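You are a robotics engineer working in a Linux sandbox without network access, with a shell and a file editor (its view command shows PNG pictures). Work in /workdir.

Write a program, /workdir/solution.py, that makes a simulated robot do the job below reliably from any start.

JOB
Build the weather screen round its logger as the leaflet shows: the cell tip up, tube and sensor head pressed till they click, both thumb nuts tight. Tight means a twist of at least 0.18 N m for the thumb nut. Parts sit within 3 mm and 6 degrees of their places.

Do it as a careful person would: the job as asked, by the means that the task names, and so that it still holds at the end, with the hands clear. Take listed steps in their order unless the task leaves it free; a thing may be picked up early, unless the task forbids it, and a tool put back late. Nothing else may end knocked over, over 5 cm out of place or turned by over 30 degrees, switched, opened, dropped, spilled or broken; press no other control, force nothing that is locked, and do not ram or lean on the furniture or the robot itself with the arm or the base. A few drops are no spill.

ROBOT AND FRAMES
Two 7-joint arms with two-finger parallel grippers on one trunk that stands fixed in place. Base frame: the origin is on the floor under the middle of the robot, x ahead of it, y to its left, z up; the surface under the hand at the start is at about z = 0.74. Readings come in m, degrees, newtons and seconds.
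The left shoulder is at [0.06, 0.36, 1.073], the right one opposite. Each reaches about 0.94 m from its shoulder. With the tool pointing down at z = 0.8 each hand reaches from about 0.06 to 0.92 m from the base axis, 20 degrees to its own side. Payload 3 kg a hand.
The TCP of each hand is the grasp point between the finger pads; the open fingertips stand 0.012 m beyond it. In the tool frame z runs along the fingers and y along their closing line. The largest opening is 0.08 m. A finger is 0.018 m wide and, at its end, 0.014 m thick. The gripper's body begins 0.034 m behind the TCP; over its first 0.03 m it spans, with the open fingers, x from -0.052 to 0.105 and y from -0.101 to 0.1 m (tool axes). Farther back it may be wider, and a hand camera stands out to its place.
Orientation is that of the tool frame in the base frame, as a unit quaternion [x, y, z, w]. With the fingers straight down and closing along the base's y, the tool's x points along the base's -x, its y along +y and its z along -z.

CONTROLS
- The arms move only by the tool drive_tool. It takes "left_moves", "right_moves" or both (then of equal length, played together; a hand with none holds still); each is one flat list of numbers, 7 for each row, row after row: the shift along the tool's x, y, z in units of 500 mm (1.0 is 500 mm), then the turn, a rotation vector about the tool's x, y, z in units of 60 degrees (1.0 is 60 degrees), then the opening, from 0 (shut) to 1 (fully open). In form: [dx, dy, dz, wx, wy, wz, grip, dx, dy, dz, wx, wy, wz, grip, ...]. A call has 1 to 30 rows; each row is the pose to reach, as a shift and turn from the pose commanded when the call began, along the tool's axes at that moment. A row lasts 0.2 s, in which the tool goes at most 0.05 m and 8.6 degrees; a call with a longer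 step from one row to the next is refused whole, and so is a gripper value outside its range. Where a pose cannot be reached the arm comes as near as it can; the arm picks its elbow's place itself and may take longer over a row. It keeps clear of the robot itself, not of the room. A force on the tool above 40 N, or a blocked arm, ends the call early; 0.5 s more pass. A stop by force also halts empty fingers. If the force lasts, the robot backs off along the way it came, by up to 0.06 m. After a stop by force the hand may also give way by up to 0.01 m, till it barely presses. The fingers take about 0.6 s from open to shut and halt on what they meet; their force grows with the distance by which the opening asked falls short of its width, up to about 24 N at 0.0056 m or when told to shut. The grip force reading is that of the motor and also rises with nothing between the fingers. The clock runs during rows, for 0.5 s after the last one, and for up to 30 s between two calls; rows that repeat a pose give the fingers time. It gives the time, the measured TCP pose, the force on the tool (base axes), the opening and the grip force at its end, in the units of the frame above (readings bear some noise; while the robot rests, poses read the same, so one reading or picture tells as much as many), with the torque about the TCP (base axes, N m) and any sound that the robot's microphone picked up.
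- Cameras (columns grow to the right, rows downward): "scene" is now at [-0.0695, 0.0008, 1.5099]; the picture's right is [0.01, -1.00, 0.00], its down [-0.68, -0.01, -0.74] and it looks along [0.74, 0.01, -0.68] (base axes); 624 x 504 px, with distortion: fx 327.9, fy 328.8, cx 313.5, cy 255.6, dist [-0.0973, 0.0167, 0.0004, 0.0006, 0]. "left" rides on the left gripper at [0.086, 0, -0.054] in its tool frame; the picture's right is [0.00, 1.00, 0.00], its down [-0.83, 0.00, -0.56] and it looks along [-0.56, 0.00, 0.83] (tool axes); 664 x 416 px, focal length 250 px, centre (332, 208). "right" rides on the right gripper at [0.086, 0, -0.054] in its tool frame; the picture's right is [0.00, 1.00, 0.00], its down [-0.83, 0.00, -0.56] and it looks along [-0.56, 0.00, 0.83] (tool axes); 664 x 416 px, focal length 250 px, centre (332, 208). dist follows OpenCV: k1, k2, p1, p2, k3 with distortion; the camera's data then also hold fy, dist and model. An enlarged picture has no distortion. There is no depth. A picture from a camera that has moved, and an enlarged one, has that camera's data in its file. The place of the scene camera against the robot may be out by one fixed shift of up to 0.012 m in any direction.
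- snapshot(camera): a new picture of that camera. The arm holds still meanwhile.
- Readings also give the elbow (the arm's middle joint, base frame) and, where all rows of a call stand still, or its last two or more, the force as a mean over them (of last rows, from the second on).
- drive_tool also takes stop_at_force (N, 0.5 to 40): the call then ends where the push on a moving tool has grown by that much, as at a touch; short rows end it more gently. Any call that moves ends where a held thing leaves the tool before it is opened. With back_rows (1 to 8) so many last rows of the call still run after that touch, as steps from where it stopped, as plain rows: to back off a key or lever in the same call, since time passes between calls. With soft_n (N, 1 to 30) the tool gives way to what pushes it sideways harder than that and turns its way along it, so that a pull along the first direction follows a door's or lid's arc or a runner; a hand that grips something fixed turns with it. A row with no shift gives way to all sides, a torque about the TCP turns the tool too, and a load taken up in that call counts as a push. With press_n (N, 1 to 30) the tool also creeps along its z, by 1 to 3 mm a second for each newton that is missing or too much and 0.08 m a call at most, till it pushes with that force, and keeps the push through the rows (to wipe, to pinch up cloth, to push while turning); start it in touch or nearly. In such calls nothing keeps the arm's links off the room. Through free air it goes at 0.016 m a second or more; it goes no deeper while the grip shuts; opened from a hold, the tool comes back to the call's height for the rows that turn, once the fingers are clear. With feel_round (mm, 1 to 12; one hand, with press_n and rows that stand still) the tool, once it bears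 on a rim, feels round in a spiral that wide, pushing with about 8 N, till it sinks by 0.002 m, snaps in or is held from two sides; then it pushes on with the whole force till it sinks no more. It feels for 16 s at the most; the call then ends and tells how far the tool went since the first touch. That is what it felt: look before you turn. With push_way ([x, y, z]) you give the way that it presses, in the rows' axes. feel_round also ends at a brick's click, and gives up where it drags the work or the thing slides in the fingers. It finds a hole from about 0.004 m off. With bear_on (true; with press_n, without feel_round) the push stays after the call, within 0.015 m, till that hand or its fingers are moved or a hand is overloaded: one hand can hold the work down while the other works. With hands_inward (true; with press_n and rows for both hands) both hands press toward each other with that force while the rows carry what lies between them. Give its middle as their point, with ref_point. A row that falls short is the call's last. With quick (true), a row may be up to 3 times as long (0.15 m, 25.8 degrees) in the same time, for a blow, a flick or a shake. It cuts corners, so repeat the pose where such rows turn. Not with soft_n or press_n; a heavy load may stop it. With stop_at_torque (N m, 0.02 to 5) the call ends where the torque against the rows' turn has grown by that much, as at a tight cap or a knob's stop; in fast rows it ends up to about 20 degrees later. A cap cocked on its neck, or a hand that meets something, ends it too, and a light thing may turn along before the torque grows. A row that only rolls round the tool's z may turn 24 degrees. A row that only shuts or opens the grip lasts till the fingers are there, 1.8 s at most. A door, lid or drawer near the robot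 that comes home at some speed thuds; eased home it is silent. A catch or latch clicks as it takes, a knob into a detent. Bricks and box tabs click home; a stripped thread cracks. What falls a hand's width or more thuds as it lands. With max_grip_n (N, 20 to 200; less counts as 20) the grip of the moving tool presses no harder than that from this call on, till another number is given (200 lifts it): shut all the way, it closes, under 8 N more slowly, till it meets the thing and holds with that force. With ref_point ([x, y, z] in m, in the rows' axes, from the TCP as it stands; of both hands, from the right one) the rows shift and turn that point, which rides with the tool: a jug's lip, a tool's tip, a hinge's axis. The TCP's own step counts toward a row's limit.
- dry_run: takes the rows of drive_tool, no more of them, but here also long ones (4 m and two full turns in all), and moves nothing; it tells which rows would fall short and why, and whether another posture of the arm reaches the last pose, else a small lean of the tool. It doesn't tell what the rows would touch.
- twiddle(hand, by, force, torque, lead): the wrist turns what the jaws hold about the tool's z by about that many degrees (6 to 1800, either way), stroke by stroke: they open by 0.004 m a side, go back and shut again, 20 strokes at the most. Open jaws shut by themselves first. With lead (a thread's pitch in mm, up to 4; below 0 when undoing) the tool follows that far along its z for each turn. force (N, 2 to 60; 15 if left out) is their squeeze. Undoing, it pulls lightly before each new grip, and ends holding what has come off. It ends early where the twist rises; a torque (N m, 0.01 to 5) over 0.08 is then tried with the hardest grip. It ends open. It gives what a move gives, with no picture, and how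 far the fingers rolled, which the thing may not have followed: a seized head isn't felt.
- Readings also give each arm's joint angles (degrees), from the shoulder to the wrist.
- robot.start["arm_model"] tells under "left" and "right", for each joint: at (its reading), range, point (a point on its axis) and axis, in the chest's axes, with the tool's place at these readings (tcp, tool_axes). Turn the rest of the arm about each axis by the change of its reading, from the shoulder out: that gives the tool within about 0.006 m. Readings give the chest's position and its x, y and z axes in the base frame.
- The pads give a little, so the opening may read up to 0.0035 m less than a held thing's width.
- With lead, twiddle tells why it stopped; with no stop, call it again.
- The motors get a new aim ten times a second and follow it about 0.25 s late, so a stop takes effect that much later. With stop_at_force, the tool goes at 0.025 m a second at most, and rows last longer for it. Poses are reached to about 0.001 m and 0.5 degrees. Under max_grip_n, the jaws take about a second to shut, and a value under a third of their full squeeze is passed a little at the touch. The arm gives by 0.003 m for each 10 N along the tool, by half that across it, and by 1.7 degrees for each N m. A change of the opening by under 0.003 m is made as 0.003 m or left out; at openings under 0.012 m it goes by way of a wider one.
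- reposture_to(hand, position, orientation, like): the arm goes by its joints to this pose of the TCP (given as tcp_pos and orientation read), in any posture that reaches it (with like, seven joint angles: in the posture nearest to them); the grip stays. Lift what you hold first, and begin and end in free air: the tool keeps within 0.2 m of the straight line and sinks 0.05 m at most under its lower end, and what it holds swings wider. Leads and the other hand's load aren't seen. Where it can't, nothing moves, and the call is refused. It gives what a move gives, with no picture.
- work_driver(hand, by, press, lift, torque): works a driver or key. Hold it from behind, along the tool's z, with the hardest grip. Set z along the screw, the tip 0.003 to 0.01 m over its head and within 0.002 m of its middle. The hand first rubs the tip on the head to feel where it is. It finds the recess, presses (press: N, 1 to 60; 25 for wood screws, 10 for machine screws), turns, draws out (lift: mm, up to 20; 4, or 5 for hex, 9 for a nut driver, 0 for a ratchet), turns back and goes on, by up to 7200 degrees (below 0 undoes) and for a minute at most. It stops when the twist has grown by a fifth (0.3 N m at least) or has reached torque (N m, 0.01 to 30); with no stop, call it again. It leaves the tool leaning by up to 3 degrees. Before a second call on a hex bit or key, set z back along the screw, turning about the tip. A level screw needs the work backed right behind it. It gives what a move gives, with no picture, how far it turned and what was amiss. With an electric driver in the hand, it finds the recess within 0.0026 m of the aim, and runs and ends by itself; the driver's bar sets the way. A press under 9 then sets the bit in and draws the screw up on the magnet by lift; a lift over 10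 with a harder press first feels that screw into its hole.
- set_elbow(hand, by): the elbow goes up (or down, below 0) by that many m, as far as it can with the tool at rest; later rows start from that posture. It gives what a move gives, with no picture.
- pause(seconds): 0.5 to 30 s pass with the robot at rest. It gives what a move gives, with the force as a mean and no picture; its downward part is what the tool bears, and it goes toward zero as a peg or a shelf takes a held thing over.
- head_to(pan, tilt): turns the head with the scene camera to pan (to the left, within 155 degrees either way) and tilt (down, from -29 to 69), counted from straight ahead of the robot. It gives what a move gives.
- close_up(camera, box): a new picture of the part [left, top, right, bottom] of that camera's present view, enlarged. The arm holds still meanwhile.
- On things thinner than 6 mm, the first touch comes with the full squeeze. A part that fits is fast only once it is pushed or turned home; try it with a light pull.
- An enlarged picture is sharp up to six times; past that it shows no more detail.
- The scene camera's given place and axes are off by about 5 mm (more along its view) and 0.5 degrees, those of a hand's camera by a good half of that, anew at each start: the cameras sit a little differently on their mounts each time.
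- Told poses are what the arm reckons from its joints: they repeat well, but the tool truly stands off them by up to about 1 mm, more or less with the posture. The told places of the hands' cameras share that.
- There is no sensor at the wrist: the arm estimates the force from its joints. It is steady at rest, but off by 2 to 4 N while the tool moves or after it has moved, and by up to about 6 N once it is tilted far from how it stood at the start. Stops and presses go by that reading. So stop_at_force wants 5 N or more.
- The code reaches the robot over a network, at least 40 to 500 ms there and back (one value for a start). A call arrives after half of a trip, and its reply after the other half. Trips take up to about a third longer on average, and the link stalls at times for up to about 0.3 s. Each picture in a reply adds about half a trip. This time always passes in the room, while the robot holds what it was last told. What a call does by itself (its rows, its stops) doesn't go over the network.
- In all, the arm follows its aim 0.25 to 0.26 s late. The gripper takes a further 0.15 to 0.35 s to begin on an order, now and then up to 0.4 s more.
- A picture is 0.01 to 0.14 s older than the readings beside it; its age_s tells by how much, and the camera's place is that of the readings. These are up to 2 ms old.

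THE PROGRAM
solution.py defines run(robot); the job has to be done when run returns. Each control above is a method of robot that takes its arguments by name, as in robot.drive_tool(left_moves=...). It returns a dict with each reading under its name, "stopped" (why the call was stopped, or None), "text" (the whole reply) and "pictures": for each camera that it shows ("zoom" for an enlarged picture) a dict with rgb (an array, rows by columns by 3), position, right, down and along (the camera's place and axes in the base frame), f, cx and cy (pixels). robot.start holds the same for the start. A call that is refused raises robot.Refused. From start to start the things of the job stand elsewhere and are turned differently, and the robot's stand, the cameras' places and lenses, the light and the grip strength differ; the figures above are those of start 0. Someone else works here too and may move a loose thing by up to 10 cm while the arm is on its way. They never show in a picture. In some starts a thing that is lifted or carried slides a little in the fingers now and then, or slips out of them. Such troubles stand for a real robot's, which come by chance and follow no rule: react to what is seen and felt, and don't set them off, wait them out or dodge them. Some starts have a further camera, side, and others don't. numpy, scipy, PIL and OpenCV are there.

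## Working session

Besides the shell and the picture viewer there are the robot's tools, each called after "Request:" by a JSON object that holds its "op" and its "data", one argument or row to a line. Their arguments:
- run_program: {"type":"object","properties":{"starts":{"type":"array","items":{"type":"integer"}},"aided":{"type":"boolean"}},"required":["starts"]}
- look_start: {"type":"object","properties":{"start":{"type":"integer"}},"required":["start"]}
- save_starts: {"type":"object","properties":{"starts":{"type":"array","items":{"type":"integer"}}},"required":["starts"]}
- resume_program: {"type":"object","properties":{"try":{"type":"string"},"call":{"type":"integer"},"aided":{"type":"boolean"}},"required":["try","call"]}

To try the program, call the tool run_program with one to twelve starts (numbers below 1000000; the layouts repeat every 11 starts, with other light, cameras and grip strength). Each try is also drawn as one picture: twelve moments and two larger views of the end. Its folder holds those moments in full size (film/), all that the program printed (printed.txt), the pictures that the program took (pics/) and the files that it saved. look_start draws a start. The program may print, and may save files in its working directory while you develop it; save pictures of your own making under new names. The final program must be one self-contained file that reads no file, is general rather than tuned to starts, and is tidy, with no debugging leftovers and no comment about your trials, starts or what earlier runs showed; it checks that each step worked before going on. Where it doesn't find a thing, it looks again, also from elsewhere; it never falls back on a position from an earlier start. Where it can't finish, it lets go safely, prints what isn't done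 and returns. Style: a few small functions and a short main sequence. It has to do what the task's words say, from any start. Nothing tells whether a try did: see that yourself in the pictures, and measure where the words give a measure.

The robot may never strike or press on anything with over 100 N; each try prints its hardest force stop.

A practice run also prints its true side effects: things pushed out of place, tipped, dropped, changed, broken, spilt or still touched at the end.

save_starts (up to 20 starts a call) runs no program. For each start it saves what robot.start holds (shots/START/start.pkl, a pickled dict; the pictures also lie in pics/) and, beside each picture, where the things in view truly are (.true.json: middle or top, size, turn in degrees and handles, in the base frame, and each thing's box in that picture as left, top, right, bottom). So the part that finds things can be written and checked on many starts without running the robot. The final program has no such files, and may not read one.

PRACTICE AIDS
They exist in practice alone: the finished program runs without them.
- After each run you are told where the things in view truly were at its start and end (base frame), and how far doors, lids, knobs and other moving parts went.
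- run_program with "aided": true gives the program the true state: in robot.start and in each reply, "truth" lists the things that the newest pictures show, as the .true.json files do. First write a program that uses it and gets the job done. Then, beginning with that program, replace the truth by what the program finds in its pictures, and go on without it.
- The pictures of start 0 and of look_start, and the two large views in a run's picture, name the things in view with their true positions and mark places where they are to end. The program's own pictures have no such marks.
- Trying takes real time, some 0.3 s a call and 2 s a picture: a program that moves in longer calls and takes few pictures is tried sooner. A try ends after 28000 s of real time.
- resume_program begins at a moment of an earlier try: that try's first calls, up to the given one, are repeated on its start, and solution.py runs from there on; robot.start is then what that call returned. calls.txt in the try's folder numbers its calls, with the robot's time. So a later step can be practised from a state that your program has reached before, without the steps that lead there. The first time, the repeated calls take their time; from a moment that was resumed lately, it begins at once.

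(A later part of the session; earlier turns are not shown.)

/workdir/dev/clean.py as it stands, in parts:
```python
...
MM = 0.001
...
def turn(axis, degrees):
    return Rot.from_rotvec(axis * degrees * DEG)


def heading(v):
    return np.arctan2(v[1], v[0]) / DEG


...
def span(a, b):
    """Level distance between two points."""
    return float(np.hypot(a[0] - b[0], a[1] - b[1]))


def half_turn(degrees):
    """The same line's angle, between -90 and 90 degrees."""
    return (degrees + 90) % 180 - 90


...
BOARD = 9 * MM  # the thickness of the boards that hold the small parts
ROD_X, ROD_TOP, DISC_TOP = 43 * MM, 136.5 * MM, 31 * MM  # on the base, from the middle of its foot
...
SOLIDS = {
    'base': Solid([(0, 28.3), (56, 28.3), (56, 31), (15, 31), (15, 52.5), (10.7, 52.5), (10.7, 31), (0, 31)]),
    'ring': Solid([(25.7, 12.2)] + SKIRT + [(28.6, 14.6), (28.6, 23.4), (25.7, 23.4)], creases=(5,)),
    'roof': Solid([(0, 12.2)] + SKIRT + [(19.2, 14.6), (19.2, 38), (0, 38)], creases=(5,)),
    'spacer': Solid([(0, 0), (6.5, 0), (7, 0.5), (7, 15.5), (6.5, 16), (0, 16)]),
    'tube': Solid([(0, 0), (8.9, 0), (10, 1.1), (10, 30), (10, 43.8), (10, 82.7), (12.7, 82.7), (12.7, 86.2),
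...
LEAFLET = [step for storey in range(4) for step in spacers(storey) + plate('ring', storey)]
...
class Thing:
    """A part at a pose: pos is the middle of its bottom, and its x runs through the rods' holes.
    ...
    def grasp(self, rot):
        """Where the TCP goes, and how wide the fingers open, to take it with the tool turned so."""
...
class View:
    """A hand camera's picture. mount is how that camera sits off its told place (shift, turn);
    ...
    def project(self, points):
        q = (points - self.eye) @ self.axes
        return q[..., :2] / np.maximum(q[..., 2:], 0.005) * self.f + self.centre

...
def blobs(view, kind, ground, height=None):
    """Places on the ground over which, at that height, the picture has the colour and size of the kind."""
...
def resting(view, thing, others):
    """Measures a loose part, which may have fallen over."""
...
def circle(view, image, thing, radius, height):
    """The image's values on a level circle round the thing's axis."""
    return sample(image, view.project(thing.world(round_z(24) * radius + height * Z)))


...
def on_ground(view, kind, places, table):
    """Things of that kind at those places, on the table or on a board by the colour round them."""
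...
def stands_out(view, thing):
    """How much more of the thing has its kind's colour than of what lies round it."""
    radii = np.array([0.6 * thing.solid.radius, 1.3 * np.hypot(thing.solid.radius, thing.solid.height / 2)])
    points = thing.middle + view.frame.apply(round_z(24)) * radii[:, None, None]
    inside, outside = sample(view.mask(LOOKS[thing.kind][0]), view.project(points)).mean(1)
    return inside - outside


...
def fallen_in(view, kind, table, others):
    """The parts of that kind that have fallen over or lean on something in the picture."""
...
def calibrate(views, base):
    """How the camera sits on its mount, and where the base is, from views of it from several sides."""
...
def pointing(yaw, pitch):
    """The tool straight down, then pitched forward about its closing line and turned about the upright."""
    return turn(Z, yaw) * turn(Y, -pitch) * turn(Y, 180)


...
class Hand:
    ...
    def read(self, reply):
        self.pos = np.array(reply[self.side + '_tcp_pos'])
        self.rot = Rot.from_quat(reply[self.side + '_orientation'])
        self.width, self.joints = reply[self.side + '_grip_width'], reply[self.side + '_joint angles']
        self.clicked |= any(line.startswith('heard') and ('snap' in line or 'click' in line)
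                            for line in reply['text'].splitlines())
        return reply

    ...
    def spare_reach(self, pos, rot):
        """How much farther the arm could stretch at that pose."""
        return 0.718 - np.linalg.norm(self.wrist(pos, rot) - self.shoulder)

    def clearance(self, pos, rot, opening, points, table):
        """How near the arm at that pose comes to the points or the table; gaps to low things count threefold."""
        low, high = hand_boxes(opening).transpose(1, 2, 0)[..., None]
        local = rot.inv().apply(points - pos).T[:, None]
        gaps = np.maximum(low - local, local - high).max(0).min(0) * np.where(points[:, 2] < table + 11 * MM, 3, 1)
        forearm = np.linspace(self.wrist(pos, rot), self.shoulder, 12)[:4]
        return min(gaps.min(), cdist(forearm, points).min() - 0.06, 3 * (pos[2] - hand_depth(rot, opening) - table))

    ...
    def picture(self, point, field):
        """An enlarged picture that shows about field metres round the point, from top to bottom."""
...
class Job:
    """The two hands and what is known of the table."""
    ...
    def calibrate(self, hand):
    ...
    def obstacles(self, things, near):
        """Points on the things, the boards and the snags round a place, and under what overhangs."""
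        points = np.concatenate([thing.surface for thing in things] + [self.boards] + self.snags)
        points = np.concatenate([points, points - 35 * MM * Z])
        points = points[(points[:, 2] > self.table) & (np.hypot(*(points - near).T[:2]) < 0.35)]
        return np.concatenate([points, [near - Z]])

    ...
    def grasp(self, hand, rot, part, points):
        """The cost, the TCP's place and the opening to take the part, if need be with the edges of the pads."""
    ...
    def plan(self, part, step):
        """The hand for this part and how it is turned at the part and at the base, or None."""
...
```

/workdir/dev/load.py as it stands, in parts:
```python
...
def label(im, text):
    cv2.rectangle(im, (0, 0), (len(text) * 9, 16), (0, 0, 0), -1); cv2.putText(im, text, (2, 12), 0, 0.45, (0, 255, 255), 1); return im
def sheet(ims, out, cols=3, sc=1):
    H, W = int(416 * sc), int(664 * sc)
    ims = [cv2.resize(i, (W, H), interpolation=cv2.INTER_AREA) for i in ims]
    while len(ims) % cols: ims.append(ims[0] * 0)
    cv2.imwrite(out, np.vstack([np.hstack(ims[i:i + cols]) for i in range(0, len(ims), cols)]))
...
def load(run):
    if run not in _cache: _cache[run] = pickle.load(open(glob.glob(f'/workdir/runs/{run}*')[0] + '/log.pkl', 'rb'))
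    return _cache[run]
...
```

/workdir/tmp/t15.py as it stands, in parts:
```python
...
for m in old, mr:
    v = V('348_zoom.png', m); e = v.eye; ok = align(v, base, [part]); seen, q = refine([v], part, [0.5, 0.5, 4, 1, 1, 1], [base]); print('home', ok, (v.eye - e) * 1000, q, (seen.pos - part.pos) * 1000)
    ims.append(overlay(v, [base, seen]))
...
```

Request:
{"op": "run_program", "data": {
  "starts": [117,118,119,120,121,122,123,124,125,126,127,128]
}}

```text
start 117: the program ran to its end; ended at 1205 s after 513 calls; force stops 0; side effects: none; picture: runs/051_start117/film.png
truly, at the start (base frame, m): screen base middle [0.746, -0.01, 0.808], turned -84.0 degrees; louvre ring middle [0.675, 0.17, 0.752], turned -82.0 degrees; louvre ring middle [0.688, 0.368, 0.752], turned -90.0 degrees; louvre ring middle [0.845, 0.17, 0.752], turned -70.0 degrees; louvre ring middle [0.851, 0.389, 0.752], turned -76.0 degrees; screen roof middle [0.859, -0.219, 0.759], turned -81.0 degrees; spacer middle [0.656, -0.15, 0.757], turned -97.0 degrees; spacer middle [0.651, -0.199, 0.757], turned -97.0 degrees; spacer middle [0.645, -0.249, 0.757], turned -97.0 degrees; spacer middle [0.639, -0.299, 0.757], turned -97.0 degrees; spacer middle [0.633, -0.348, 0.757], turned -97.0 degrees; spacer middle [0.706, -0.155, 0.757], turned -97.0 degrees; spacer middle [0.7, -0.205, 0.757], turned -97.0 degrees; spacer middle [0.695, -0.255, 0.757], turned -97.0 degrees; spacer middle [0.689, -0.304, 0.757], turned -97.0 degrees; spacer middle [0.683, -0.354, 0.757], turned -97.0 degrees
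truly, at the end (base frame, m): screen base middle [0.746, -0.009, 0.808], turned -83.0 degrees; louvre ring middle [0.746, -0.009, 0.787], turned -83.0 degrees; louvre ring middle [0.745, -0.009, 0.824], turned -83.0 degrees; louvre ring middle [0.746, -0.01, 0.805], turned -83.0 degrees; louvre ring middle [0.746, -0.01, 0.842], turned -83.0 degrees; screen roof middle [0.746, -0.009, 0.868], turned -84.0 degrees; spacer middle [0.751, -0.052, 0.779], turned -81.0 degrees; spacer middle [0.751, -0.052, 0.797], turned -87.0 degrees; spacer middle [0.751, -0.052, 0.816], turned -81.0 degrees; spacer middle [0.751, -0.052, 0.834], turned -83.0 degrees; spacer middle [0.751, -0.052, 0.853], turned -80.0 degrees; spacer middle [0.741, 0.033, 0.779], turned -98.0 degrees; spacer middle [0.741, 0.034, 0.797], turned -87.0 degrees; spacer middle [0.741, 0.033, 0.816], turned -81.0 degrees; spacer middle [0.741, 0.033, 0.834], turned -80.0 degrees; spacer middle [0.741, 0.034, 0.853], turned -85.0 degrees
The weather screen is built.

start 118: the program ran to its end; ended at 1072 s after 486 calls; force stops 0; side effects: none; picture: runs/051_start118/film.png
truly, at the start (base frame, m): screen base middle [0.743, -0.029, 0.808], turned -89.0 degrees; louvre ring middle [0.645, 0.143, 0.752], turned -78.0 degrees; louvre ring middle [0.689, 0.346, 0.752], turned -91.0 degrees; louvre ring middle [0.84, 0.16, 0.752], turned -90.0 degrees; louvre ring middle [0.912, 0.319, 0.752], turned -80.0 degrees; screen roof middle [0.818, -0.226, 0.759], turned -60.0 degrees; spacer middle [0.627, -0.169, 0.757], turned -91.0 degrees; spacer middle [0.626, -0.219, 0.757], turned -91.0 degrees; spacer middle [0.626, -0.269, 0.757], turned -91.0 degrees; spacer middle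 [0.625, -0.319, 0.757], turned -91.0 degrees; spacer middle [0.625, -0.369, 0.757], turned -91.0 degrees; spacer middle [0.677, -0.17, 0.757], turned -91.0 degrees; spacer middle [0.676, -0.22, 0.757], turned -91.0 degrees; spacer middle [0.676, -0.27, 0.757], turned -91.0 degrees; spacer middle [0.675, -0.32, 0.757], turned -91.0 degrees; spacer middle [0.675, -0.37, 0.757], turned -91.0 degrees
truly, at the end (base frame, m): screen base middle [0.743, -0.028, 0.808], turned -90.0 degrees; louvre ring middle [0.743, -0.029, 0.787], turned -90.0 degrees; louvre ring middle [0.743, -0.028, 0.824], turned -90.0 degrees; louvre ring middle [0.743, -0.028, 0.805], turned -89.0 degrees; louvre ring middle [0.743, -0.028, 0.842], turned -90.0 degrees; screen roof middle [0.743, -0.028, 0.868], turned -91.0 degrees; spacer middle [0.743, -0.071, 0.779], turned -90.0 degrees; spacer middle [0.743, -0.071, 0.797], turned -90.0 degrees; spacer middle [0.743, -0.071, 0.816], turned -89.0 degrees; spacer middle [0.743, -0.071, 0.834], turned -90.0 degrees; spacer middle [0.743, 0.015, 0.779], turned -90.0 degrees; spacer middle [0.742, 0.015, 0.797], turned -91.0 degrees; spacer middle [0.743, 0.014, 0.816], turned -90.0 degrees; spacer middle [0.743, 0.014, 0.834], turned -91.0 degrees; logger cell middle [0.743, -0.028, 0.863], turned -103.0 degrees; logger tube middle [0.743, -0.028, 0.818], turned -103.0 degrees
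The weather screen is built.

start 119: the program ran to its end; ended at 1264 s after 489 calls; force stops 0; side effects: none; picture: runs/051_start119/film.png
truly, at the start (base frame, m): screen base middle [0.754, -0.026, 0.808], turned -102.0 degrees; louvre ring middle [0.671, 0.173, 0.752], turned -92.0 degrees; louvre ring middle [0.656, 0.35, 0.752], turned -105.0 degrees; louvre ring middle [0.839, 0.171, 0.752], turned -69.0 degrees; louvre ring middle [0.85, 0.378, 0.752], turned -101.0 degrees; screen roof middle [0.913, -0.172, 0.759], turned -89.0 degrees; spacer middle [0.646, -0.2, 0.757], turned -100.0 degrees; spacer middle [0.638, -0.25, 0.757], turned -100.0 degrees; spacer middle [0.63, -0.299, 0.757], turned -100.0 degrees; spacer middle [0.621, -0.348, 0.757], turned -100.0 degrees; spacer middle [0.613, -0.398, 0.757], turned -100.0 degrees; spacer middle [0.695, -0.209, 0.757], turned -100.0 degrees; spacer middle [0.687, -0.258, 0.757], turned -100.0 degrees; spacer middle [0.679, -0.307, 0.757], turned -100.0 degrees; spacer middle [0.671, -0.357, 0.757], turned -100.0 degrees; spacer middle [0.662, -0.406, 0.757], turned -100.0 degrees
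truly, at the end (base frame, m): screen base middle [0.754, -0.026, 0.808], turned -102.0 degrees; louvre ring middle [0.754, -0.026, 0.787], turned -102.0 degrees; louvre ring middle [0.754, -0.026, 0.824], turned -102.0 degrees; louvre ring middle [0.754, -0.025, 0.805], turned -102.0 degrees; louvre ring middle [0.754, -0.025, 0.842], turned -102.0 degrees; screen roof middle [0.754, -0.025, 0.868], turned -101.0 degrees; spacer middle [0.745, -0.068, 0.779], turned -111.0 degrees; spacer middle [0.746, -0.068, 0.797], turned -111.0 degrees; spacer middle [0.745, -0.068, 0.816], turned -111.0 degrees; spacer middle [0.745, -0.067, 0.834], turned -102.0 degrees; spacer middle [0.746, -0.067, 0.853], turned -110.0 degrees; spacer middle [0.763, 0.016, 0.779], turned -110.0 degrees; spacer middle [0.763, 0.016, 0.797], turned -110.0 degrees; spacer middle [0.763, 0.016, 0.816], turned -111.0 degrees; spacer middle [0.763, 0.016, 0.834], turned -118.0 degrees; spacer middle [0.763, 0.016, 0.853], turned -111.0 degrees
The weather screen is built.

start 120: the program ran to its end; ended at 1158 s after 492 calls; force stops 0; side effects: none; picture: runs/051_start120/film.png
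truly, at the start (base frame, m): screen base middle [0.742, -0.019, 0.808], turned -92.0 degrees; louvre ring middle [0.647, 0.152, 0.752], turned -85.0 degrees; louvre ring middle [0.668, 0.37, 0.752], turned -120.0 degrees; louvre ring middle [0.828, 0.156, 0.752], turned -74.0 degrees; louvre ring middle [0.855, 0.376, 0.752], turned -91.0 degrees; screen roof middle [0.88, -0.247, 0.759], turned -100.0 degrees; spacer middle [0.658, -0.186, 0.757], turned -98.0 degrees; spacer middle [0.651, -0.235, 0.757], turned -98.0 degrees; spacer middle [0.644, -0.285, 0.757], turned -98.0 degrees; spacer middle [0.637, -0.334, 0.757], turned -98.0 degrees; spacer middle [0.63, -0.384, 0.757], turned -98.0 degrees; spacer middle [0.707, -0.193, 0.757], turned -98.0 degrees; spacer middle [0.7, -0.242, 0.757], turned -98.0 degrees; spacer middle [0.693, -0.292, 0.757], turned -98.0 degrees; spacer middle [0.686, -0.341, 0.757], turned -98.0 degrees; spacer middle [0.679, -0.391, 0.757], turned -98.0 degrees
truly, at the end (base frame, m): screen base middle [0.743, -0.018, 0.808], turned -92.0 degrees; louvre ring middle [0.743, -0.019, 0.787], turned -92.0 degrees; louvre ring middle [0.743, -0.018, 0.824], turned -93.0 degrees; louvre ring middle [0.743, -0.018, 0.805], turned -92.0 degrees; louvre ring middle [0.743, -0.018, 0.842], turned -92.0 degrees; screen roof middle [0.743, -0.017, 0.868], turned -93.0 degrees; spacer middle [0.741, -0.061, 0.779], turned -98.0 degrees; spacer middle [0.745, 0.025, 0.779], turned -95.0 degrees; spacer middle [0.745, 0.025, 0.797], turned -98.0 degrees; thumb nut middle [0.745, 0.025, 0.882], turned -136.0 degrees; thumb nut middle [0.741, -0.061, 0.882], turned -131.0 degrees; spacer board middle [0.668, -0.288, 0.747], turned -98.0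 degrees; logger board middle [0.844, -0.398, 0.753], turned -90.0 degrees
The weather screen is built.

start 121: the program ran to its end; ended at 1448 s after 618 calls; force stops 0; side effects: none; picture: runs/051_start121/film.png
truly, at the start (base frame, m): screen base middle [0.764, -0.023, 0.808], turned -74.0 degrees; louvre ring middle [0.648, 0.175, 0.752], turned -85.0 degrees; louvre ring middle [0.671, 0.38, 0.752], turned -109.0 degrees; louvre ring middle [0.82, 0.162, 0.752], turned -72.0 degrees; louvre ring middle [0.86, 0.354, 0.752], turned -105.0 degrees; screen roof middle [0.806, -0.226, 0.759], turned -79.0 degrees; spacer middle [0.603, -0.176, 0.757], turned -87.0 degrees; spacer middle [0.606, -0.226, 0.757], turned -87.0 degrees; spacer middle [0.61, -0.276, 0.757], turned -87.0 degrees; spacer middle [0.613, -0.326, 0.757], turned -87.0 degrees; spacer middle [0.616, -0.375, 0.757], turned -87.0 degrees; spacer middle [0.653, -0.173, 0.757], turned -87.0 degrees; spacer middle [0.656, -0.223, 0.757], turned -87.0 degrees; spacer middle [0.659, -0.273, 0.757], turned -87.0 degrees; spacer middle [0.662, -0.323, 0.757], turned -87.0 degrees; spacer middle [0.665, -0.372, 0.757], turned -87.0 degrees
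truly, at the end (base frame, m): screen base middle [0.762, -0.021, 0.808], turned -74.0 degrees; louvre ring middle [0.762, -0.02, 0.805], turned -74.0 degrees; louvre ring middle [0.762, -0.021, 0.842], turned -74.0 degrees; louvre ring middle [0.762, -0.02, 0.787], turned -73.0 degrees; louvre ring middle [0.762, -0.021, 0.824], turned -73.0 degrees; screen roof middle [0.762, -0.02, 0.868], turned -73.0 degrees; spacer middle [0.774, -0.062, 0.779], turned -71.0 degrees; spacer middle [0.774, -0.062, 0.797], turned -71.0 degrees; spacer middle [0.774, -0.062, 0.816], turned -70.0 degrees; spacer middle [0.774, -0.062, 0.834], turned -68.0 degrees; spacer middle [0.75, 0.02, 0.779], turned -74.0 degrees; spacer middle [0.75, 0.021, 0.797], turned -69.0 degrees; spacer middle [0.75, 0.021, 0.816], turned -69.0 degrees; spacer middle [0.75, 0.02, 0.834], turned -70.0 degrees; spacer middle [0.75, 0.021, 0.853], turned -70.0 degrees; logger cell middle [0.762, -0.021, 0.863], turned -77.0 degrees
The weather screen is built.

start 122: the program ran to its end; ended at 1100 s after 492 calls; force stops 0; side effects: none; picture: runs/051_start122/film.png
truly, at the start (base frame, m): screen base middle [0.779, -0.007, 0.808], turned -94.0 degrees; louvre ring middle [0.675, 0.17, 0.752], turned -82.0 degrees; louvre ring middle [0.659, 0.363, 0.752], turned -94.0 degrees; louvre ring middle [0.866, 0.173, 0.752], turned -73.0 degrees; louvre ring middle [0.826, 0.351, 0.752], turned -78.0 degrees; screen roof middle [0.807, -0.199, 0.759], turned -79.0 degrees; spacer middle [0.633, -0.134, 0.757], turned -94.0 degrees; spacer middle [0.63, -0.184, 0.757], turned -94.0 degrees; spacer middle [0.626, -0.234, 0.757], turned -94.0 degrees; spacer middle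 [0.622, -0.284, 0.757], turned -94.0 degrees; spacer middle [0.618, -0.334, 0.757], turned -94.0 degrees; spacer middle [0.683, -0.138, 0.757], turned -94.0 degrees; spacer middle [0.679, -0.188, 0.757], turned -94.0 degrees; spacer middle [0.676, -0.238, 0.757], turned -94.0 degrees; spacer middle [0.672, -0.288, 0.757], turned -94.0 degrees; spacer middle [0.668, -0.337, 0.757], turned -94.0 degrees
truly, at the end (base frame, m): screen base middle [0.778, -0.007, 0.808], turned -94.0 degrees; louvre ring middle [0.778, -0.007, 0.805], turned -94.0 degrees; louvre ring middle [0.778, -0.006, 0.842], turned -95.0 degrees; louvre ring middle [0.779, -0.006, 0.787], turned -95.0 degrees; louvre ring middle [0.778, -0.006, 0.824], turned -94.0 degrees; screen roof middle [0.778, -0.006, 0.868], turned -94.0 degrees; spacer middle [0.775, -0.05, 0.779], turned -102.0 degrees; spacer middle [0.775, -0.049, 0.797], turned -97.0 degrees; spacer middle [0.775, -0.05, 0.816], turned -113.0 degrees; spacer middle [0.775, -0.05, 0.834], turned -98.0 degrees; spacer middle [0.775, -0.049, 0.853], turned -98.0 degrees; spacer middle [0.782, 0.036, 0.779], turned -98.0 degrees; spacer middle [0.781, 0.036, 0.797], turned -97.0 degrees; spacer middle [0.782, 0.036, 0.816], turned -97.0 degrees; spacer middle [0.781, 0.036, 0.834], turned -98.0 degrees; spacer middle [0.781, 0.036, 0.853], turned -97.0 degrees
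The weather screen is built.

start 123: the program ran to its end; ended at 1305 s after 509 calls; force stops 0; side effects: none; picture: runs/051_start123/film.png
truly, at the start (base frame, m): screen base middle [0.745, -0.024, 0.808], turned -98.0 degrees; louvre ring middle [0.665, 0.161, 0.752], turned -89.0 degrees; louvre ring middle [0.677, 0.346, 0.752], turned -97.0 degrees; louvre ring middle [0.896, 0.171, 0.752], turned -69.0 degrees; louvre ring middle [0.854, 0.384, 0.752], turned -101.0 degrees; screen roof middle [0.85, -0.205, 0.759], turned -106.0 degrees; spacer middle [0.603, -0.189, 0.757], turned -89.0 degrees; spacer middle [0.604, -0.239, 0.757], turned -89.0 degrees; spacer middle [0.605, -0.289, 0.757], turned -89.0 degrees; spacer middle [0.606, -0.339, 0.757], turned -89.0 degrees; spacer middle [0.607, -0.389, 0.757], turned -89.0 degrees; spacer middle [0.653, -0.188, 0.757], turned -89.0 degrees; spacer middle [0.654, -0.238, 0.757], turned -89.0 degrees; spacer middle [0.655, -0.288, 0.757], turned -89.0 degrees; spacer middle [0.656, -0.338, 0.757], turned -89.0 degrees; spacer middle [0.657, -0.388, 0.757], turned -89.0 degrees
truly, at the end (base frame, m): screen base middle [0.745, -0.024, 0.808], turned -98.0 degrees; louvre ring middle [0.745, -0.024, 0.787], turned -98.0 degrees; louvre ring middle [0.746, -0.024, 0.824], turned -98.0 degrees; louvre ring middle [0.745, -0.024, 0.805], turned -98.0 degrees; louvre ring middle [0.746, -0.024, 0.842], turned -98.0 degrees; screen roof middle [0.745, -0.023, 0.868], turned -99.0 degrees; spacer middle [0.739, -0.066, 0.779], turned -87.0 degrees; spacer middle [0.739, -0.067, 0.797], turned -98.0 degrees; spacer middle [0.739, -0.066, 0.816], turned -90.0 degrees;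 spacer middle [0.739, -0.067, 0.834], turned -98.0 degrees; spacer middle [0.751, 0.019, 0.779], turned -98.0 degrees; spacer middle [0.752, 0.019, 0.797], turned -97.0 degrees; spacer middle [0.751, 0.018, 0.816], turned -97.0 degrees; spacer middle [0.751, 0.018, 0.834], turned -97.0 degrees; spacer middle [0.752, 0.019, 0.853], turned -100.0 degrees; logger cell middle [0.746, -0.024, 0.863], turned -91.0 degrees
The weather screen is built.

start 124: the program ran to its end; ended at 1065 s after 481 calls; force stops 0; side effects: none; picture: runs/051_start124/film.png
truly, at the start (base frame, m): screen base middle [0.77, -0.018, 0.808], turned -96.0 degrees; louvre ring middle [0.649, 0.16, 0.752], turned -82.0 degrees; louvre ring middle [0.669, 0.332, 0.752], turned -102.0 degrees; louvre ring middle [0.839, 0.166, 0.752], turned -78.0 degrees; louvre ring middle [0.856, 0.367, 0.752], turned -94.0 degrees; screen roof middle [0.848, -0.204, 0.759], turned -90.0 degrees; spacer middle [0.643, -0.163, 0.757], turned -100.0 degrees; spacer middle [0.634, -0.212, 0.757], turned -100.0 degrees; spacer middle [0.625, -0.262, 0.757], turned -100.0 degrees; spacer middle [0.616, -0.311, 0.757], turned -100.0 degrees; spacer middle [0.607, -0.36, 0.757], turned -100.0 degrees; spacer middle [0.693, -0.172, 0.757], turned -100.0 degrees; spacer middle [0.684, -0.221, 0.757], turned -100.0 degrees; spacer middle [0.675, -0.271, 0.757], turned -100.0 degrees; spacer middle [0.666, -0.32, 0.757], turned -100.0 degrees; spacer middle [0.657, -0.369, 0.757], turned -100.0 degrees
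truly, at the end (base frame, m): screen base middle [0.769, -0.018, 0.808], turned -96.0 degrees; louvre ring middle [0.77, -0.018, 0.805], turned -96.0 degrees; louvre ring middle [0.77, -0.018, 0.824], turned -96.0 degrees; louvre ring middle [0.77, -0.018, 0.787], turned -96.0 degrees; louvre ring middle [0.77, -0.018, 0.842], turned -97.0 degrees; screen roof middle [0.769, -0.018, 0.868], turned -97.0 degrees; spacer middle [0.765, -0.06, 0.779], turned -98.0 degrees; spacer middle [0.765, -0.06, 0.797], turned -98.0 degrees; spacer middle [0.774, 0.025, 0.779], turned -99.0 degrees; spacer middle [0.774, 0.025, 0.797], turned -97.0 degrees; spacer middle [0.775, 0.025, 0.816], turned -100.0 degrees; logger cell middle [0.77, -0.018, 0.863], turned -123.0 degrees; thumb nut middle [0.774, 0.025, 0.882], turned -151.0 degrees; thumb nut middle [0.765, -0.06, 0.882], turned -148.0 degrees; spacer board middle [0.65, -0.266, 0.747], turned -100.0 degrees; logger board middle [0.847, -0.42, 0.753], turned -117.0 degrees
The weather screen is built.

start 125: the program ran to its end; ended at 1180 s after 494 calls; force stops 0; side effects: none; picture: runs/051_start125/film.png
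truly, at the start (base frame, m): screen base middle [0.744, -0.012, 0.808], turned -79.0 degrees; louvre ring middle [0.647, 0.179, 0.752], turned -88.0 degrees; louvre ring middle [0.668, 0.364, 0.752], turned -122.0 degrees; louvre ring middle [0.835, 0.158, 0.752], turned -89.0 degrees; louvre ring middle [0.877, 0.33, 0.752], turned -103.0 degrees; screen roof middle [0.846, -0.205, 0.759], turned -105.0 degrees; spacer middle [0.625, -0.188, 0.757], turned -85.0 degrees; spacer middle [0.629, -0.238, 0.757], turned -85.0 degrees; spacer middle [0.634, -0.288, 0.757], turned -85.0 degrees; spacer middle [0.639, -0.337, 0.757], turned -85.0 degrees; spacer middle [0.643, -0.387, 0.757], turned -85.0 degrees; spacer middle [0.675, -0.183, 0.757], turned -85.0 degrees; spacer middle [0.679, -0.233, 0.757], turned -85.0 degrees; spacer middle [0.684, -0.283, 0.757], turned -85.0 degrees; spacer middle [0.688, -0.333, 0.757], turned -85.0 degrees; spacer middle [0.693, -0.383, 0.757], turned -85.0 degrees
truly, at the end (base frame, m): screen base middle [0.744, -0.012, 0.808], turned -79.0 degrees; louvre ring middle [0.744, -0.012, 0.805], turned -79.0 degrees; louvre ring middle [0.743, -0.012, 0.842], turned -80.0 degrees; louvre ring middle [0.744, -0.012, 0.787], turned -78.0 degrees; louvre ring middle [0.744, -0.012, 0.824], turned -79.0 degrees; screen roof middle [0.744, -0.011, 0.868], turned -80.0 degrees; spacer middle [0.752, -0.054, 0.779], turned -74.0 degrees; spacer middle [0.752, -0.055, 0.797], turned -74.0 degrees; spacer middle [0.735, 0.03, 0.779], turned -57.0 degrees; spacer middle [0.735, 0.03, 0.797], turned -75.0 degrees; spacer middle [0.736, 0.03, 0.816], turned -75.0 degrees; logger tube middle [0.744, -0.012, 0.818], turned -65.0 degrees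; thumb nut middle [0.735, 0.03, 0.882], turned -123.0 degrees; thumb nut middle [0.752, -0.054, 0.882], turned -99.0 degrees; spacer board middle [0.659, -0.285, 0.747], turned -85.0 degrees; logger board middle [0.846, -0.383, 0.753], turned -76.0 degrees
The weather screen is built.

start 126: the program ran to its end; ended at 1107 s after 501 calls; force stops 0; side effects: none; picture: runs/051_start126/film.png
truly, at the start (base frame, m): screen base middle [0.746, -0.009, 0.808], turned -89.0 degrees; louvre ring middle [0.658, 0.167, 0.752], turned -76.0 degrees; louvre ring middle [0.673, 0.339, 0.752], turned -93.0 degrees; louvre ring middle [0.84, 0.164, 0.752], turned -75.0 degrees; louvre ring middle [0.869, 0.375, 0.752], turned -79.0 degrees; screen roof middle [0.791, -0.255, 0.759], turned -90.0 degrees; spacer middle [0.617, -0.209, 0.757], turned -91.0 degrees; spacer middle [0.616, -0.259, 0.757], turned -91.0 degrees; spacer middle [0.615, -0.309, 0.757], turned -91.0 degrees; spacer middle [0.614, -0.359, 0.757], turned -91.0 degrees; spacer middle [0.613, -0.409, 0.757], turned -91.0 degrees; spacer middle [0.667, -0.21, 0.757], turned -91.0 degrees; spacer middle [0.666, -0.26, 0.757], turned -91.0 degrees; spacer middle [0.665, -0.31, 0.757], turned -91.0 degrees; spacer middle [0.664, -0.36, 0.757], turned -91.0 degrees; spacer middle [0.663, -0.41, 0.757], turned -91.0 degrees
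truly, at the end (base frame, m): screen base middle [0.746, -0.009, 0.808], turned -90.0 degrees; louvre ring middle [0.746, -0.009, 0.787], turned -90.0 degrees; louvre ring middle [0.746, -0.009, 0.824], turned -90.0 degrees; louvre ring middle [0.746, -0.009, 0.805], turned -89.0 degrees; louvre ring middle [0.746, -0.009, 0.842], turned -90.0 degrees; screen roof middle [0.746, -0.008, 0.868], turned -89.0 degrees; spacer middle [0.746, -0.052, 0.779], turned -91.0 degrees; spacer middle [0.746, -0.051, 0.797], turned -91.0 degrees; spacer middle [0.746, -0.052, 0.816], turned -90.0 degrees; spacer middle [0.746, -0.052, 0.834], turned -90.0 degrees; spacer middle [0.746, 0.034, 0.779], turned -91.0 degrees; spacer middle [0.746, 0.034, 0.797], turned -91.0 degrees; spacer middle [0.746, 0.034, 0.816], turned -86.0 degrees; spacer middle [0.746, 0.034, 0.834], turned -92.0 degrees; spacer middle [0.746, 0.034, 0.853], turned -90.0 degrees; logger cell middle [0.746, -0.009, 0.863], turned -86.0 degrees
The weather screen is built.

start 127: the program ran to its end; ended at 1250 s after 538 calls; force stops 0; side effects: none; picture: runs/051_start127/film.png
truly, at the start (base frame, m): screen base middle [0.788, -0.02, 0.808], turned -79.0 degrees; louvre ring middle [0.667, 0.161, 0.752], turned -81.0 degrees; louvre ring middle [0.666, 0.337, 0.752], turned -98.0 degrees; louvre ring middle [0.845, 0.17, 0.752], turned -70.0 degrees; louvre ring middle [0.826, 0.366, 0.752], turned -83.0 degrees; screen roof middle [0.808, -0.203, 0.759], turned -77.0 degrees; spacer middle [0.607, -0.129, 0.757], turned -88.0 degrees; spacer middle [0.609, -0.179, 0.757], turned -88.0 degrees; spacer middle [0.611, -0.229, 0.757], turned -88.0 degrees; spacer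 middle [0.613, -0.279, 0.757], turned -88.0 degrees; spacer middle [0.615, -0.329, 0.757], turned -88.0 degrees; spacer middle [0.657, -0.127, 0.757], turned -88.0 degrees; spacer middle [0.659, -0.177, 0.757], turned -88.0 degrees; spacer middle [0.661, -0.227, 0.757], turned -88.0 degrees; spacer middle [0.663, -0.277, 0.757], turned -88.0 degrees; spacer middle [0.665, -0.327, 0.757], turned -88.0 degrees
truly, at the end (base frame, m): screen base middle [0.788, -0.02, 0.808], turned -80.0 degrees; louvre ring middle [0.788, -0.02, 0.805], turned -80.0 degrees; louvre ring middle [0.788, -0.019, 0.824], turned -79.0 degrees; louvre ring middle [0.788, -0.019, 0.787], turned -80.0 degrees; louvre ring middle [0.788, -0.019, 0.842], turned -80.0 degrees; screen roof middle [0.788, -0.019, 0.868], turned -80.0 degrees; spacer middle [0.78, 0.023, 0.797], turned -77.0 degrees; spacer middle [0.795, -0.062, 0.797], turned -81.0 degrees; spacer middle [0.795, -0.062, 0.816], turned -78.0 degrees; spacer middle [0.796, -0.062, 0.834], turned -78.0 degrees; spacer middle [0.795, -0.062, 0.853], turned -78.0 degrees; spacer middle [0.78, 0.023, 0.779], turned -80.0 degrees; spacer middle [0.796, -0.062, 0.779], turned -79.0 degrees; spacer middle [0.781, 0.023, 0.816], turned -81.0 degrees; spacer middle [0.781, 0.023, 0.834], turned -79.0 degrees; spacer middle [0.781, 0.023, 0.853], turned -80.0 degrees
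The weather screen is built.

start 128: the program ran to its end; ended at 1460 s after 682 calls; force stops 0; side effects: none; picture: runs/051_start128/film.png
truly, at the start (base frame, m): screen base middle [0.746, -0.01, 0.808], turned -84.0 degrees; louvre ring middle [0.675, 0.17, 0.752], turned -82.0 degrees; louvre ring middle [0.688, 0.368, 0.752], turned -90.0 degrees; louvre ring middle [0.845, 0.17, 0.752], turned -70.0 degrees; louvre ring middle [0.851, 0.389, 0.752], turned -76.0 degrees; screen roof middle [0.859, -0.219, 0.759], turned -81.0 degrees; spacer middle [0.656, -0.15, 0.757], turned -97.0 degrees; spacer middle [0.651, -0.199, 0.757], turned -97.0 degrees; spacer middle [0.645, -0.249, 0.757], turned -97.0 degrees; spacer middle [0.639, -0.299, 0.757], turned -97.0 degrees; spacer middle [0.633, -0.348, 0.757], turned -97.0 degrees; spacer middle [0.706, -0.155, 0.757], turned -97.0 degrees; spacer middle [0.7, -0.205, 0.757], turned -97.0 degrees; spacer middle [0.695, -0.255, 0.757], turned -97.0 degrees; spacer middle [0.689, -0.304, 0.757], turned -97.0 degrees; spacer middle [0.683, -0.354, 0.757], turned -97.0 degrees
truly, at the end (base frame, m): screen base middle [0.746, -0.01, 0.808], turned -84.0 degrees; louvre ring middle [0.746, -0.009, 0.787], turned -83.0 degrees; louvre ring middle [0.746, -0.009, 0.823], turned -83.0 degrees; louvre ring middle [0.746, -0.009, 0.805], turned -84.0 degrees; louvre ring middle [0.746, -0.009, 0.842], turned -84.0 degrees; screen roof middle [0.859, -0.219, 0.759], turned -81.0 degrees; spacer middle [0.751, -0.053, 0.779], turned -88.0 degrees; spacer middle [0.751, -0.052, 0.797], turned -87.0 degrees; spacer middle [0.75, -0.052, 0.816], turned -89.0 degrees; spacer middle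 [0.751, -0.053, 0.834], turned -87.0 degrees; spacer middle [0.741, 0.033, 0.852], turned -90.0 degrees; spacer middle [0.741, 0.033, 0.779], turned -97.0 degrees; spacer middle [0.741, 0.033, 0.797], turned -89.0 degrees; spacer middle [0.741, 0.033, 0.816], turned -88.0 degrees; spacer middle [0.741, 0.033, 0.834], turned -87.0 degrees; spacer middle [0.916, -0.056, 0.746], turned -157.0 degrees
Stopped: no spacer was found within reach. Not done: fit spacer, fit roof, fit nut, fit nut, tighten nut, tighten nut
```

```bash
cd /workdir; cmp solution.py dev/clean.py && echo same; ls runs/051_start128 runs/051_start128/pics | head -12; ls runs/051_start128/pics/*zoom.png | sed 's/.*\///; s/_zoom.png//' | tr '\n' ' '; echo; cat runs/051_start128/printed.txt
```

```text
same
runs/051_start128:
calls.txt
film
film.png
pics
printed.txt
solution.py

runs/051_start128/pics:
000_left.json
000_left.png
000_right.json
003 007 009 013 018 021 024 026 031 034 037 042 045 049 052 059 068 069 077 082 092 093 100 106 115 116 119 120 127 133 142 143 150 154 163 164 171 177 186 187 194 199 208 209 216 220 229 230 237 243 252 253 260 265 274 275 281 286 294 295 302 307 317 318 324 329 338 339 348 352 360 361 363 364 371 374 382 383 392 396 409 410 412 414 418 420 422 423 427 436 437 443 447 450 454 457 460 463 467 470 473 476 480 484 487 491 496 497 499 501 505 507 509 510 512 515 519 523 526 529 532 535 538 542 545 548 551 555 560 561 563 565 568 571 573 574 576 579 582 585 588 592 595 598 601 604 607 611 614 618 623 624 626 629 632 634 636 637 639 642 645 648 652 656 659 662 665 668 671 674 678 682 687 688 690 692 695 697 699 700 703 706 709 712 715 718 721 724 727 731 734 737 740 743 
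Stopped: no spacer was found within reach. Not done: fit spacer, fit roof, fit nut, fit nut, tighten nut, tighten nut
```

View /workdir/runs/051_start128/film.png

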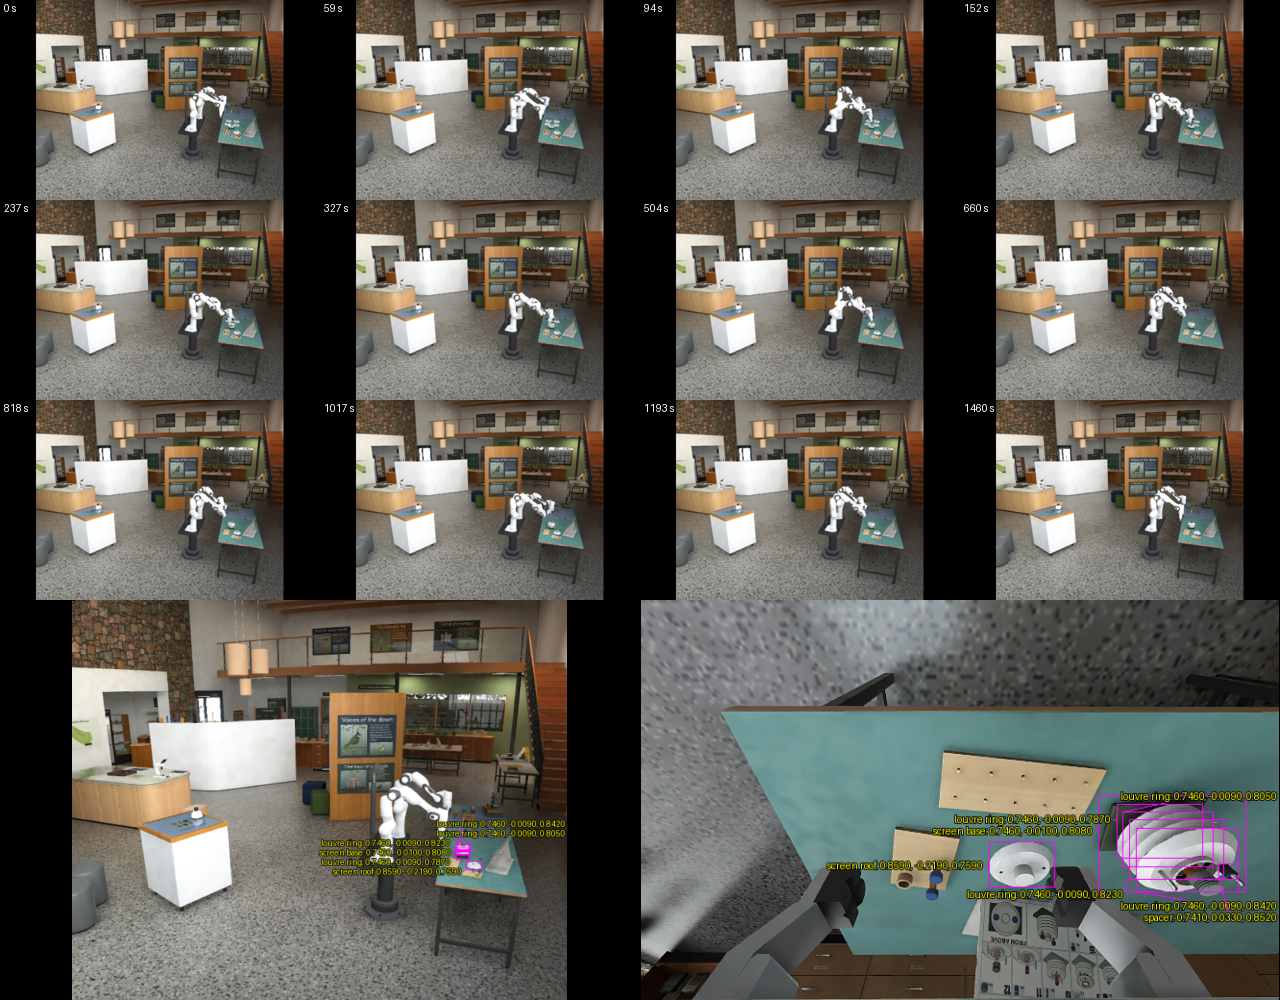

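```bash
cd /workdir; cat > tmp/t17.py <<'EOF'
exec(open('/workdir/dev/load.py').read())
d = '/workdir/runs/051_start128/pics/'; names = sorted(f for f in os.listdir(d) if f.endswith('zoom.png'))
def V(n, m=np.zeros(6), **k):
    pic = json.load(open(d + n[:-3] + 'json')); pic['position'] = np.array(pic['position']); pic['rgb'] = cv2.imread(d + n)[..., ::-1]; return View(pic, m, **k)
P = np.array([0.916, -0.056, 0.746])
if __name__ == '__main__':
    ims = []
    for n in '392 396 409 410 412 414 422 423 427 460 463 473'.split():
        v = V(n + '_zoom.png'); im = v.picture['rgb'][..., ::-1].copy(); u = v.project(P).astype(int)
        cv2.circle(im, tuple(int(x) for x in u), 22, (0, 0, 255), 1); ims.append(label(cv2.rotate(im, cv2.ROTATE_180), n))
    sheet(ims, '/workdir/tmp/a.png', 3, 0.7)
EOF
python tmp/t17.py; awk '$1>=385 && $1<=412' runs/051_start128/calls.txt | tr '\n' ';'
```

```text
385 588.1 s drive_tool;386 589.6 s drive_tool;387 592.5 s drive_tool;388 593.9 s drive_tool;389 593.9 s close_up;390 594.0 s close_up;391 595.7 s drive_tool;392 597.6 s drive_tool;393 599.4 s drive_tool;394 600.5 s drive_tool;395 601.7 s drive_tool;396 601.7 s close_up;397 603.4 s drive_tool;398 604.5 s drive_tool;399 607.4 s drive_tool;400 607.5 s close_up;401 616.3 s drive_tool;402 618.6 s drive_tool;403 618.7 s close_up;404 624.5 s drive_tool;405 626.9 s drive_tool;406 626.9 s close_up;407 635.5 s drive_tool;408 637.9 s drive_tool;409 638.0 s close_up;410 642.5 s drive_tool;411 644.5 s drive_tool;412 644.6 s close_up;
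```

View /workdir/tmp/a.png

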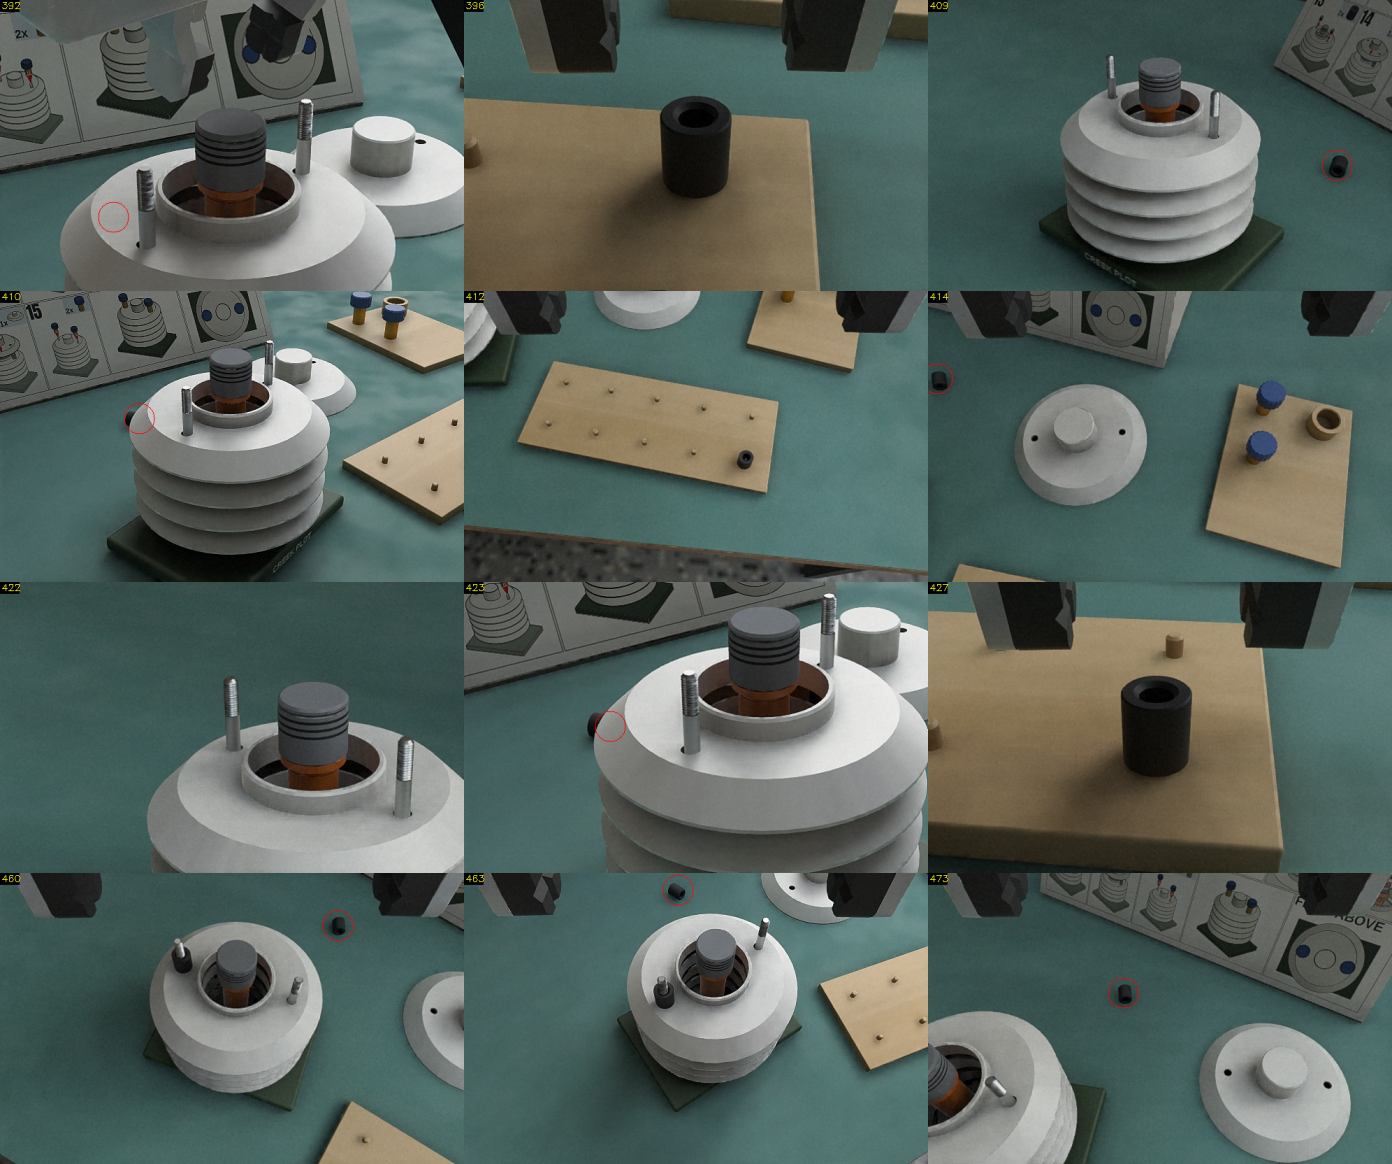

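```bash
cd /workdir; cat dev/mock.py | head -30; cat > tmp/t18.py <<'EOF'
__name__ = 'x'; exec(open('/workdir/tmp/t17.py').read())
base = Thing('base', [0.746, -0.01, 0.738], turn(Z, -84))
mr, base = calibrate([V(n) for n in names[1:6]], base); print(mr * 1000, base.pos * 1000, base.yaw)
white = np.median([circle(v, v.log, base, 30 * MM, DISC_TOP) for v in [V(n, mr) for n in names[1:6]]], (0, 1)); white -= white[1]
for s in LEAFLET[:16]: base.pieces.append((SOLIDS[s.kind], np.array([s.x, 0, s.home]) * MM))
for n in '414', '460', '473':
    v = V(n + '_zoom.png', mr, white=white); f = fallen_in(v, 'spacer', base.pos[2], [base]); print(n, [(t.middle * 1000, t.axis * 100, q) for t, q in f])
part = f[0][0]
class R:
    start = pickle.load(open(sorted(glob.glob('/workdir/shots/*/start.pkl'))[0], 'rb')); Refused = RuntimeError
job = Job(R); job.base = base; job.loose = [part, Thing('roof', [0.859, -0.219, 0.74])]
print(job.plan(part, LEAFLET[16]))
points = job.obstacles(job.loose[1:] + [base], part.pos)
for hand in job.hands:
  for aside in 0, 12, -12, 24:
    row = []
    for pitch in range(6, 63, 8):
        rot = pointing(half_turn(heading(part.axis)) + aside, pitch); pos, op = part.grasp(rot)
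        row.append('%d: %.0f/%.0f' % (pitch, min(hand.spare_reach(pos + u * Z, rot) for u in (0, .06)) * 1000, hand.clearance(pos, rot, op, points, job.table) * 1000))
    print(hand.side, aside, row)
EOF
python tmp/t18.py
```

```text
exec(open('/workdir/dev/load.py').read())
def yp(rot): return '(%.0f,%.0f)' % (heading(-rot.apply(X)), np.arcsin(-rot.apply(X)[2]) / DEG)
def mock(run, call):
    L = load(run); st = L['states'][call]
    job = Job.__new__(Job); job.base = unpack(st['base']); job.loose = [unpack(t) for t in st['loose']]; job.snags = []; job.hands = []; job.missed = set()
    for side in ('right', 'left'):
        h = Hand.__new__(Hand); h.side = side; h.sign = 1 if side == 'left' else -1; h.shoulder = np.array([0.06, 0.36 * h.sign, 1.073]); job.hands.append(h)
    job.boards = np.zeros((0, 3))
    import re
    for no in re.findall(r'survey v(\d+)', open(glob.glob(f'/workdir/runs/{run}*')[0] + '/log.txt').read())[:4]:
        v = view_no(run, int(no)); job.boards = np.concatenate([job.boards[~v.shows(job.boards)], boards_in(v, job.table)])
    return job, st['step']
[ 1.6  0.4 -2.3 -2.9  0.8  2.3] [745.4  -9.9 739.7] -83.39464958078328
414 [(array([916.4, -54.3, 744.6]), array([-93.4, -33.5, -12.1]), np.float64(1.0)), (array([916.3, -54.5, 744.8]), array([-93.5, -33.1, -13.1]), np.float64(1.0))]
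460 [(array([918.1, -56.2, 745. ]), array([-93.3, -35.3,   7. ]), np.float64(1.0)), (array([918.2, -56.2, 744.8]), array([-93.3, -35.5,   6.4]), np.float64(1.0))]
473 []Traceback (most recent call last):
  File "/workdir/tmp/t18.py", line 8, in <module>
    part = f[0][0]
           ~^^^
IndexError: list index out of range
```

```bash
cd /workdir; sed -i "s/for n in '414', '460', '473':/for n in '414', '473', '460':/" tmp/t18.py; cat >> tmp/t18.py <<'EOF'
v = V('473_zoom.png', mr, white=white); pl = blobs(v, 'spacer', job.table + BOARD / 2, 7 * MM); print(len(pl), [i for i, p in enumerate(pl) if span(p, P) < 0.015])
for t in on_ground(v, 'spacer', [p for p in pl if span(p, P) < 0.015], job.table):
    t, q = resting(v, t, [base]); print(t.middle * 1000, t.axis * 100, q, stands_out(v, t))
EOF
python tmp/t18.py | tail -14
```

```text
473 []
460 [(array([918.1, -56.2, 745. ]), array([-93.3, -35.3,   7. ]), np.float64(1.0)), (array([918.2, -56.2, 744.8]), array([-93.3, -35.5,   6.4]), np.float64(1.0))]
None
right 0 ['6: -89/1', '14: -66/-1', '22: -46/-6', '30: -32/-28', '38: -22/-73', '46: -18/-115', '54: -20/-155', '62: -28/-190']
right 12 ['6: -89/1', '14: -67/-1', '22: -48/-8', '30: -34/-28', '38: -24/-73', '46: -19/-115', '54: -19/-155', '62: -22/-190']
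right -12 ['6: -89/0', '14: -66/-4', '22: -48/-8', '30: -33/-33', '38: -23/-73', '46: -19/-115', '54: -19/-155', '62: -23/-190']
right 24 ['6: -91/1', '14: -70/-3', '22: -53/-8', '30: -39/-28', '38: -29/-73', '46: -23/-115', '54: -20/-155', '62: -19/-190']
left 0 ['6: -139/1', '14: -123/-1', '22: -110/-9', '30: -99/-28', '38: -90/-73', '46: -84/-115', '54: -81/-155', '62: -79/-190']
left 12 ['6: -143/1', '14: -131/-1', '22: -121/-8', '30: -113/-28', '38: -108/-73', '46: -104/-115', '54: -102/-155', '62: -102/-190']
left -12 ['6: -136/0', '14: -117/-4', '22: -100/-18', '30: -87/-39', '38: -77/-73', '46: -71/-115', '54: -67/-155', '62: -65/-190']
left 24 ['6: -148/1', '14: -141/-3', '22: -135/-8', '30: -131/-28', '38: -129/-73', '46: -129/-115', '54: -130/-155', '62: -133/-190']
32 [0, 1]
[914.6 -56.9 747.7] [  0.   0. 100.] 0.9692307692307692 1.0
[914.6 -56.9 747.7] [  0.   0. 100.] 0.9692307692307692 1.0
```

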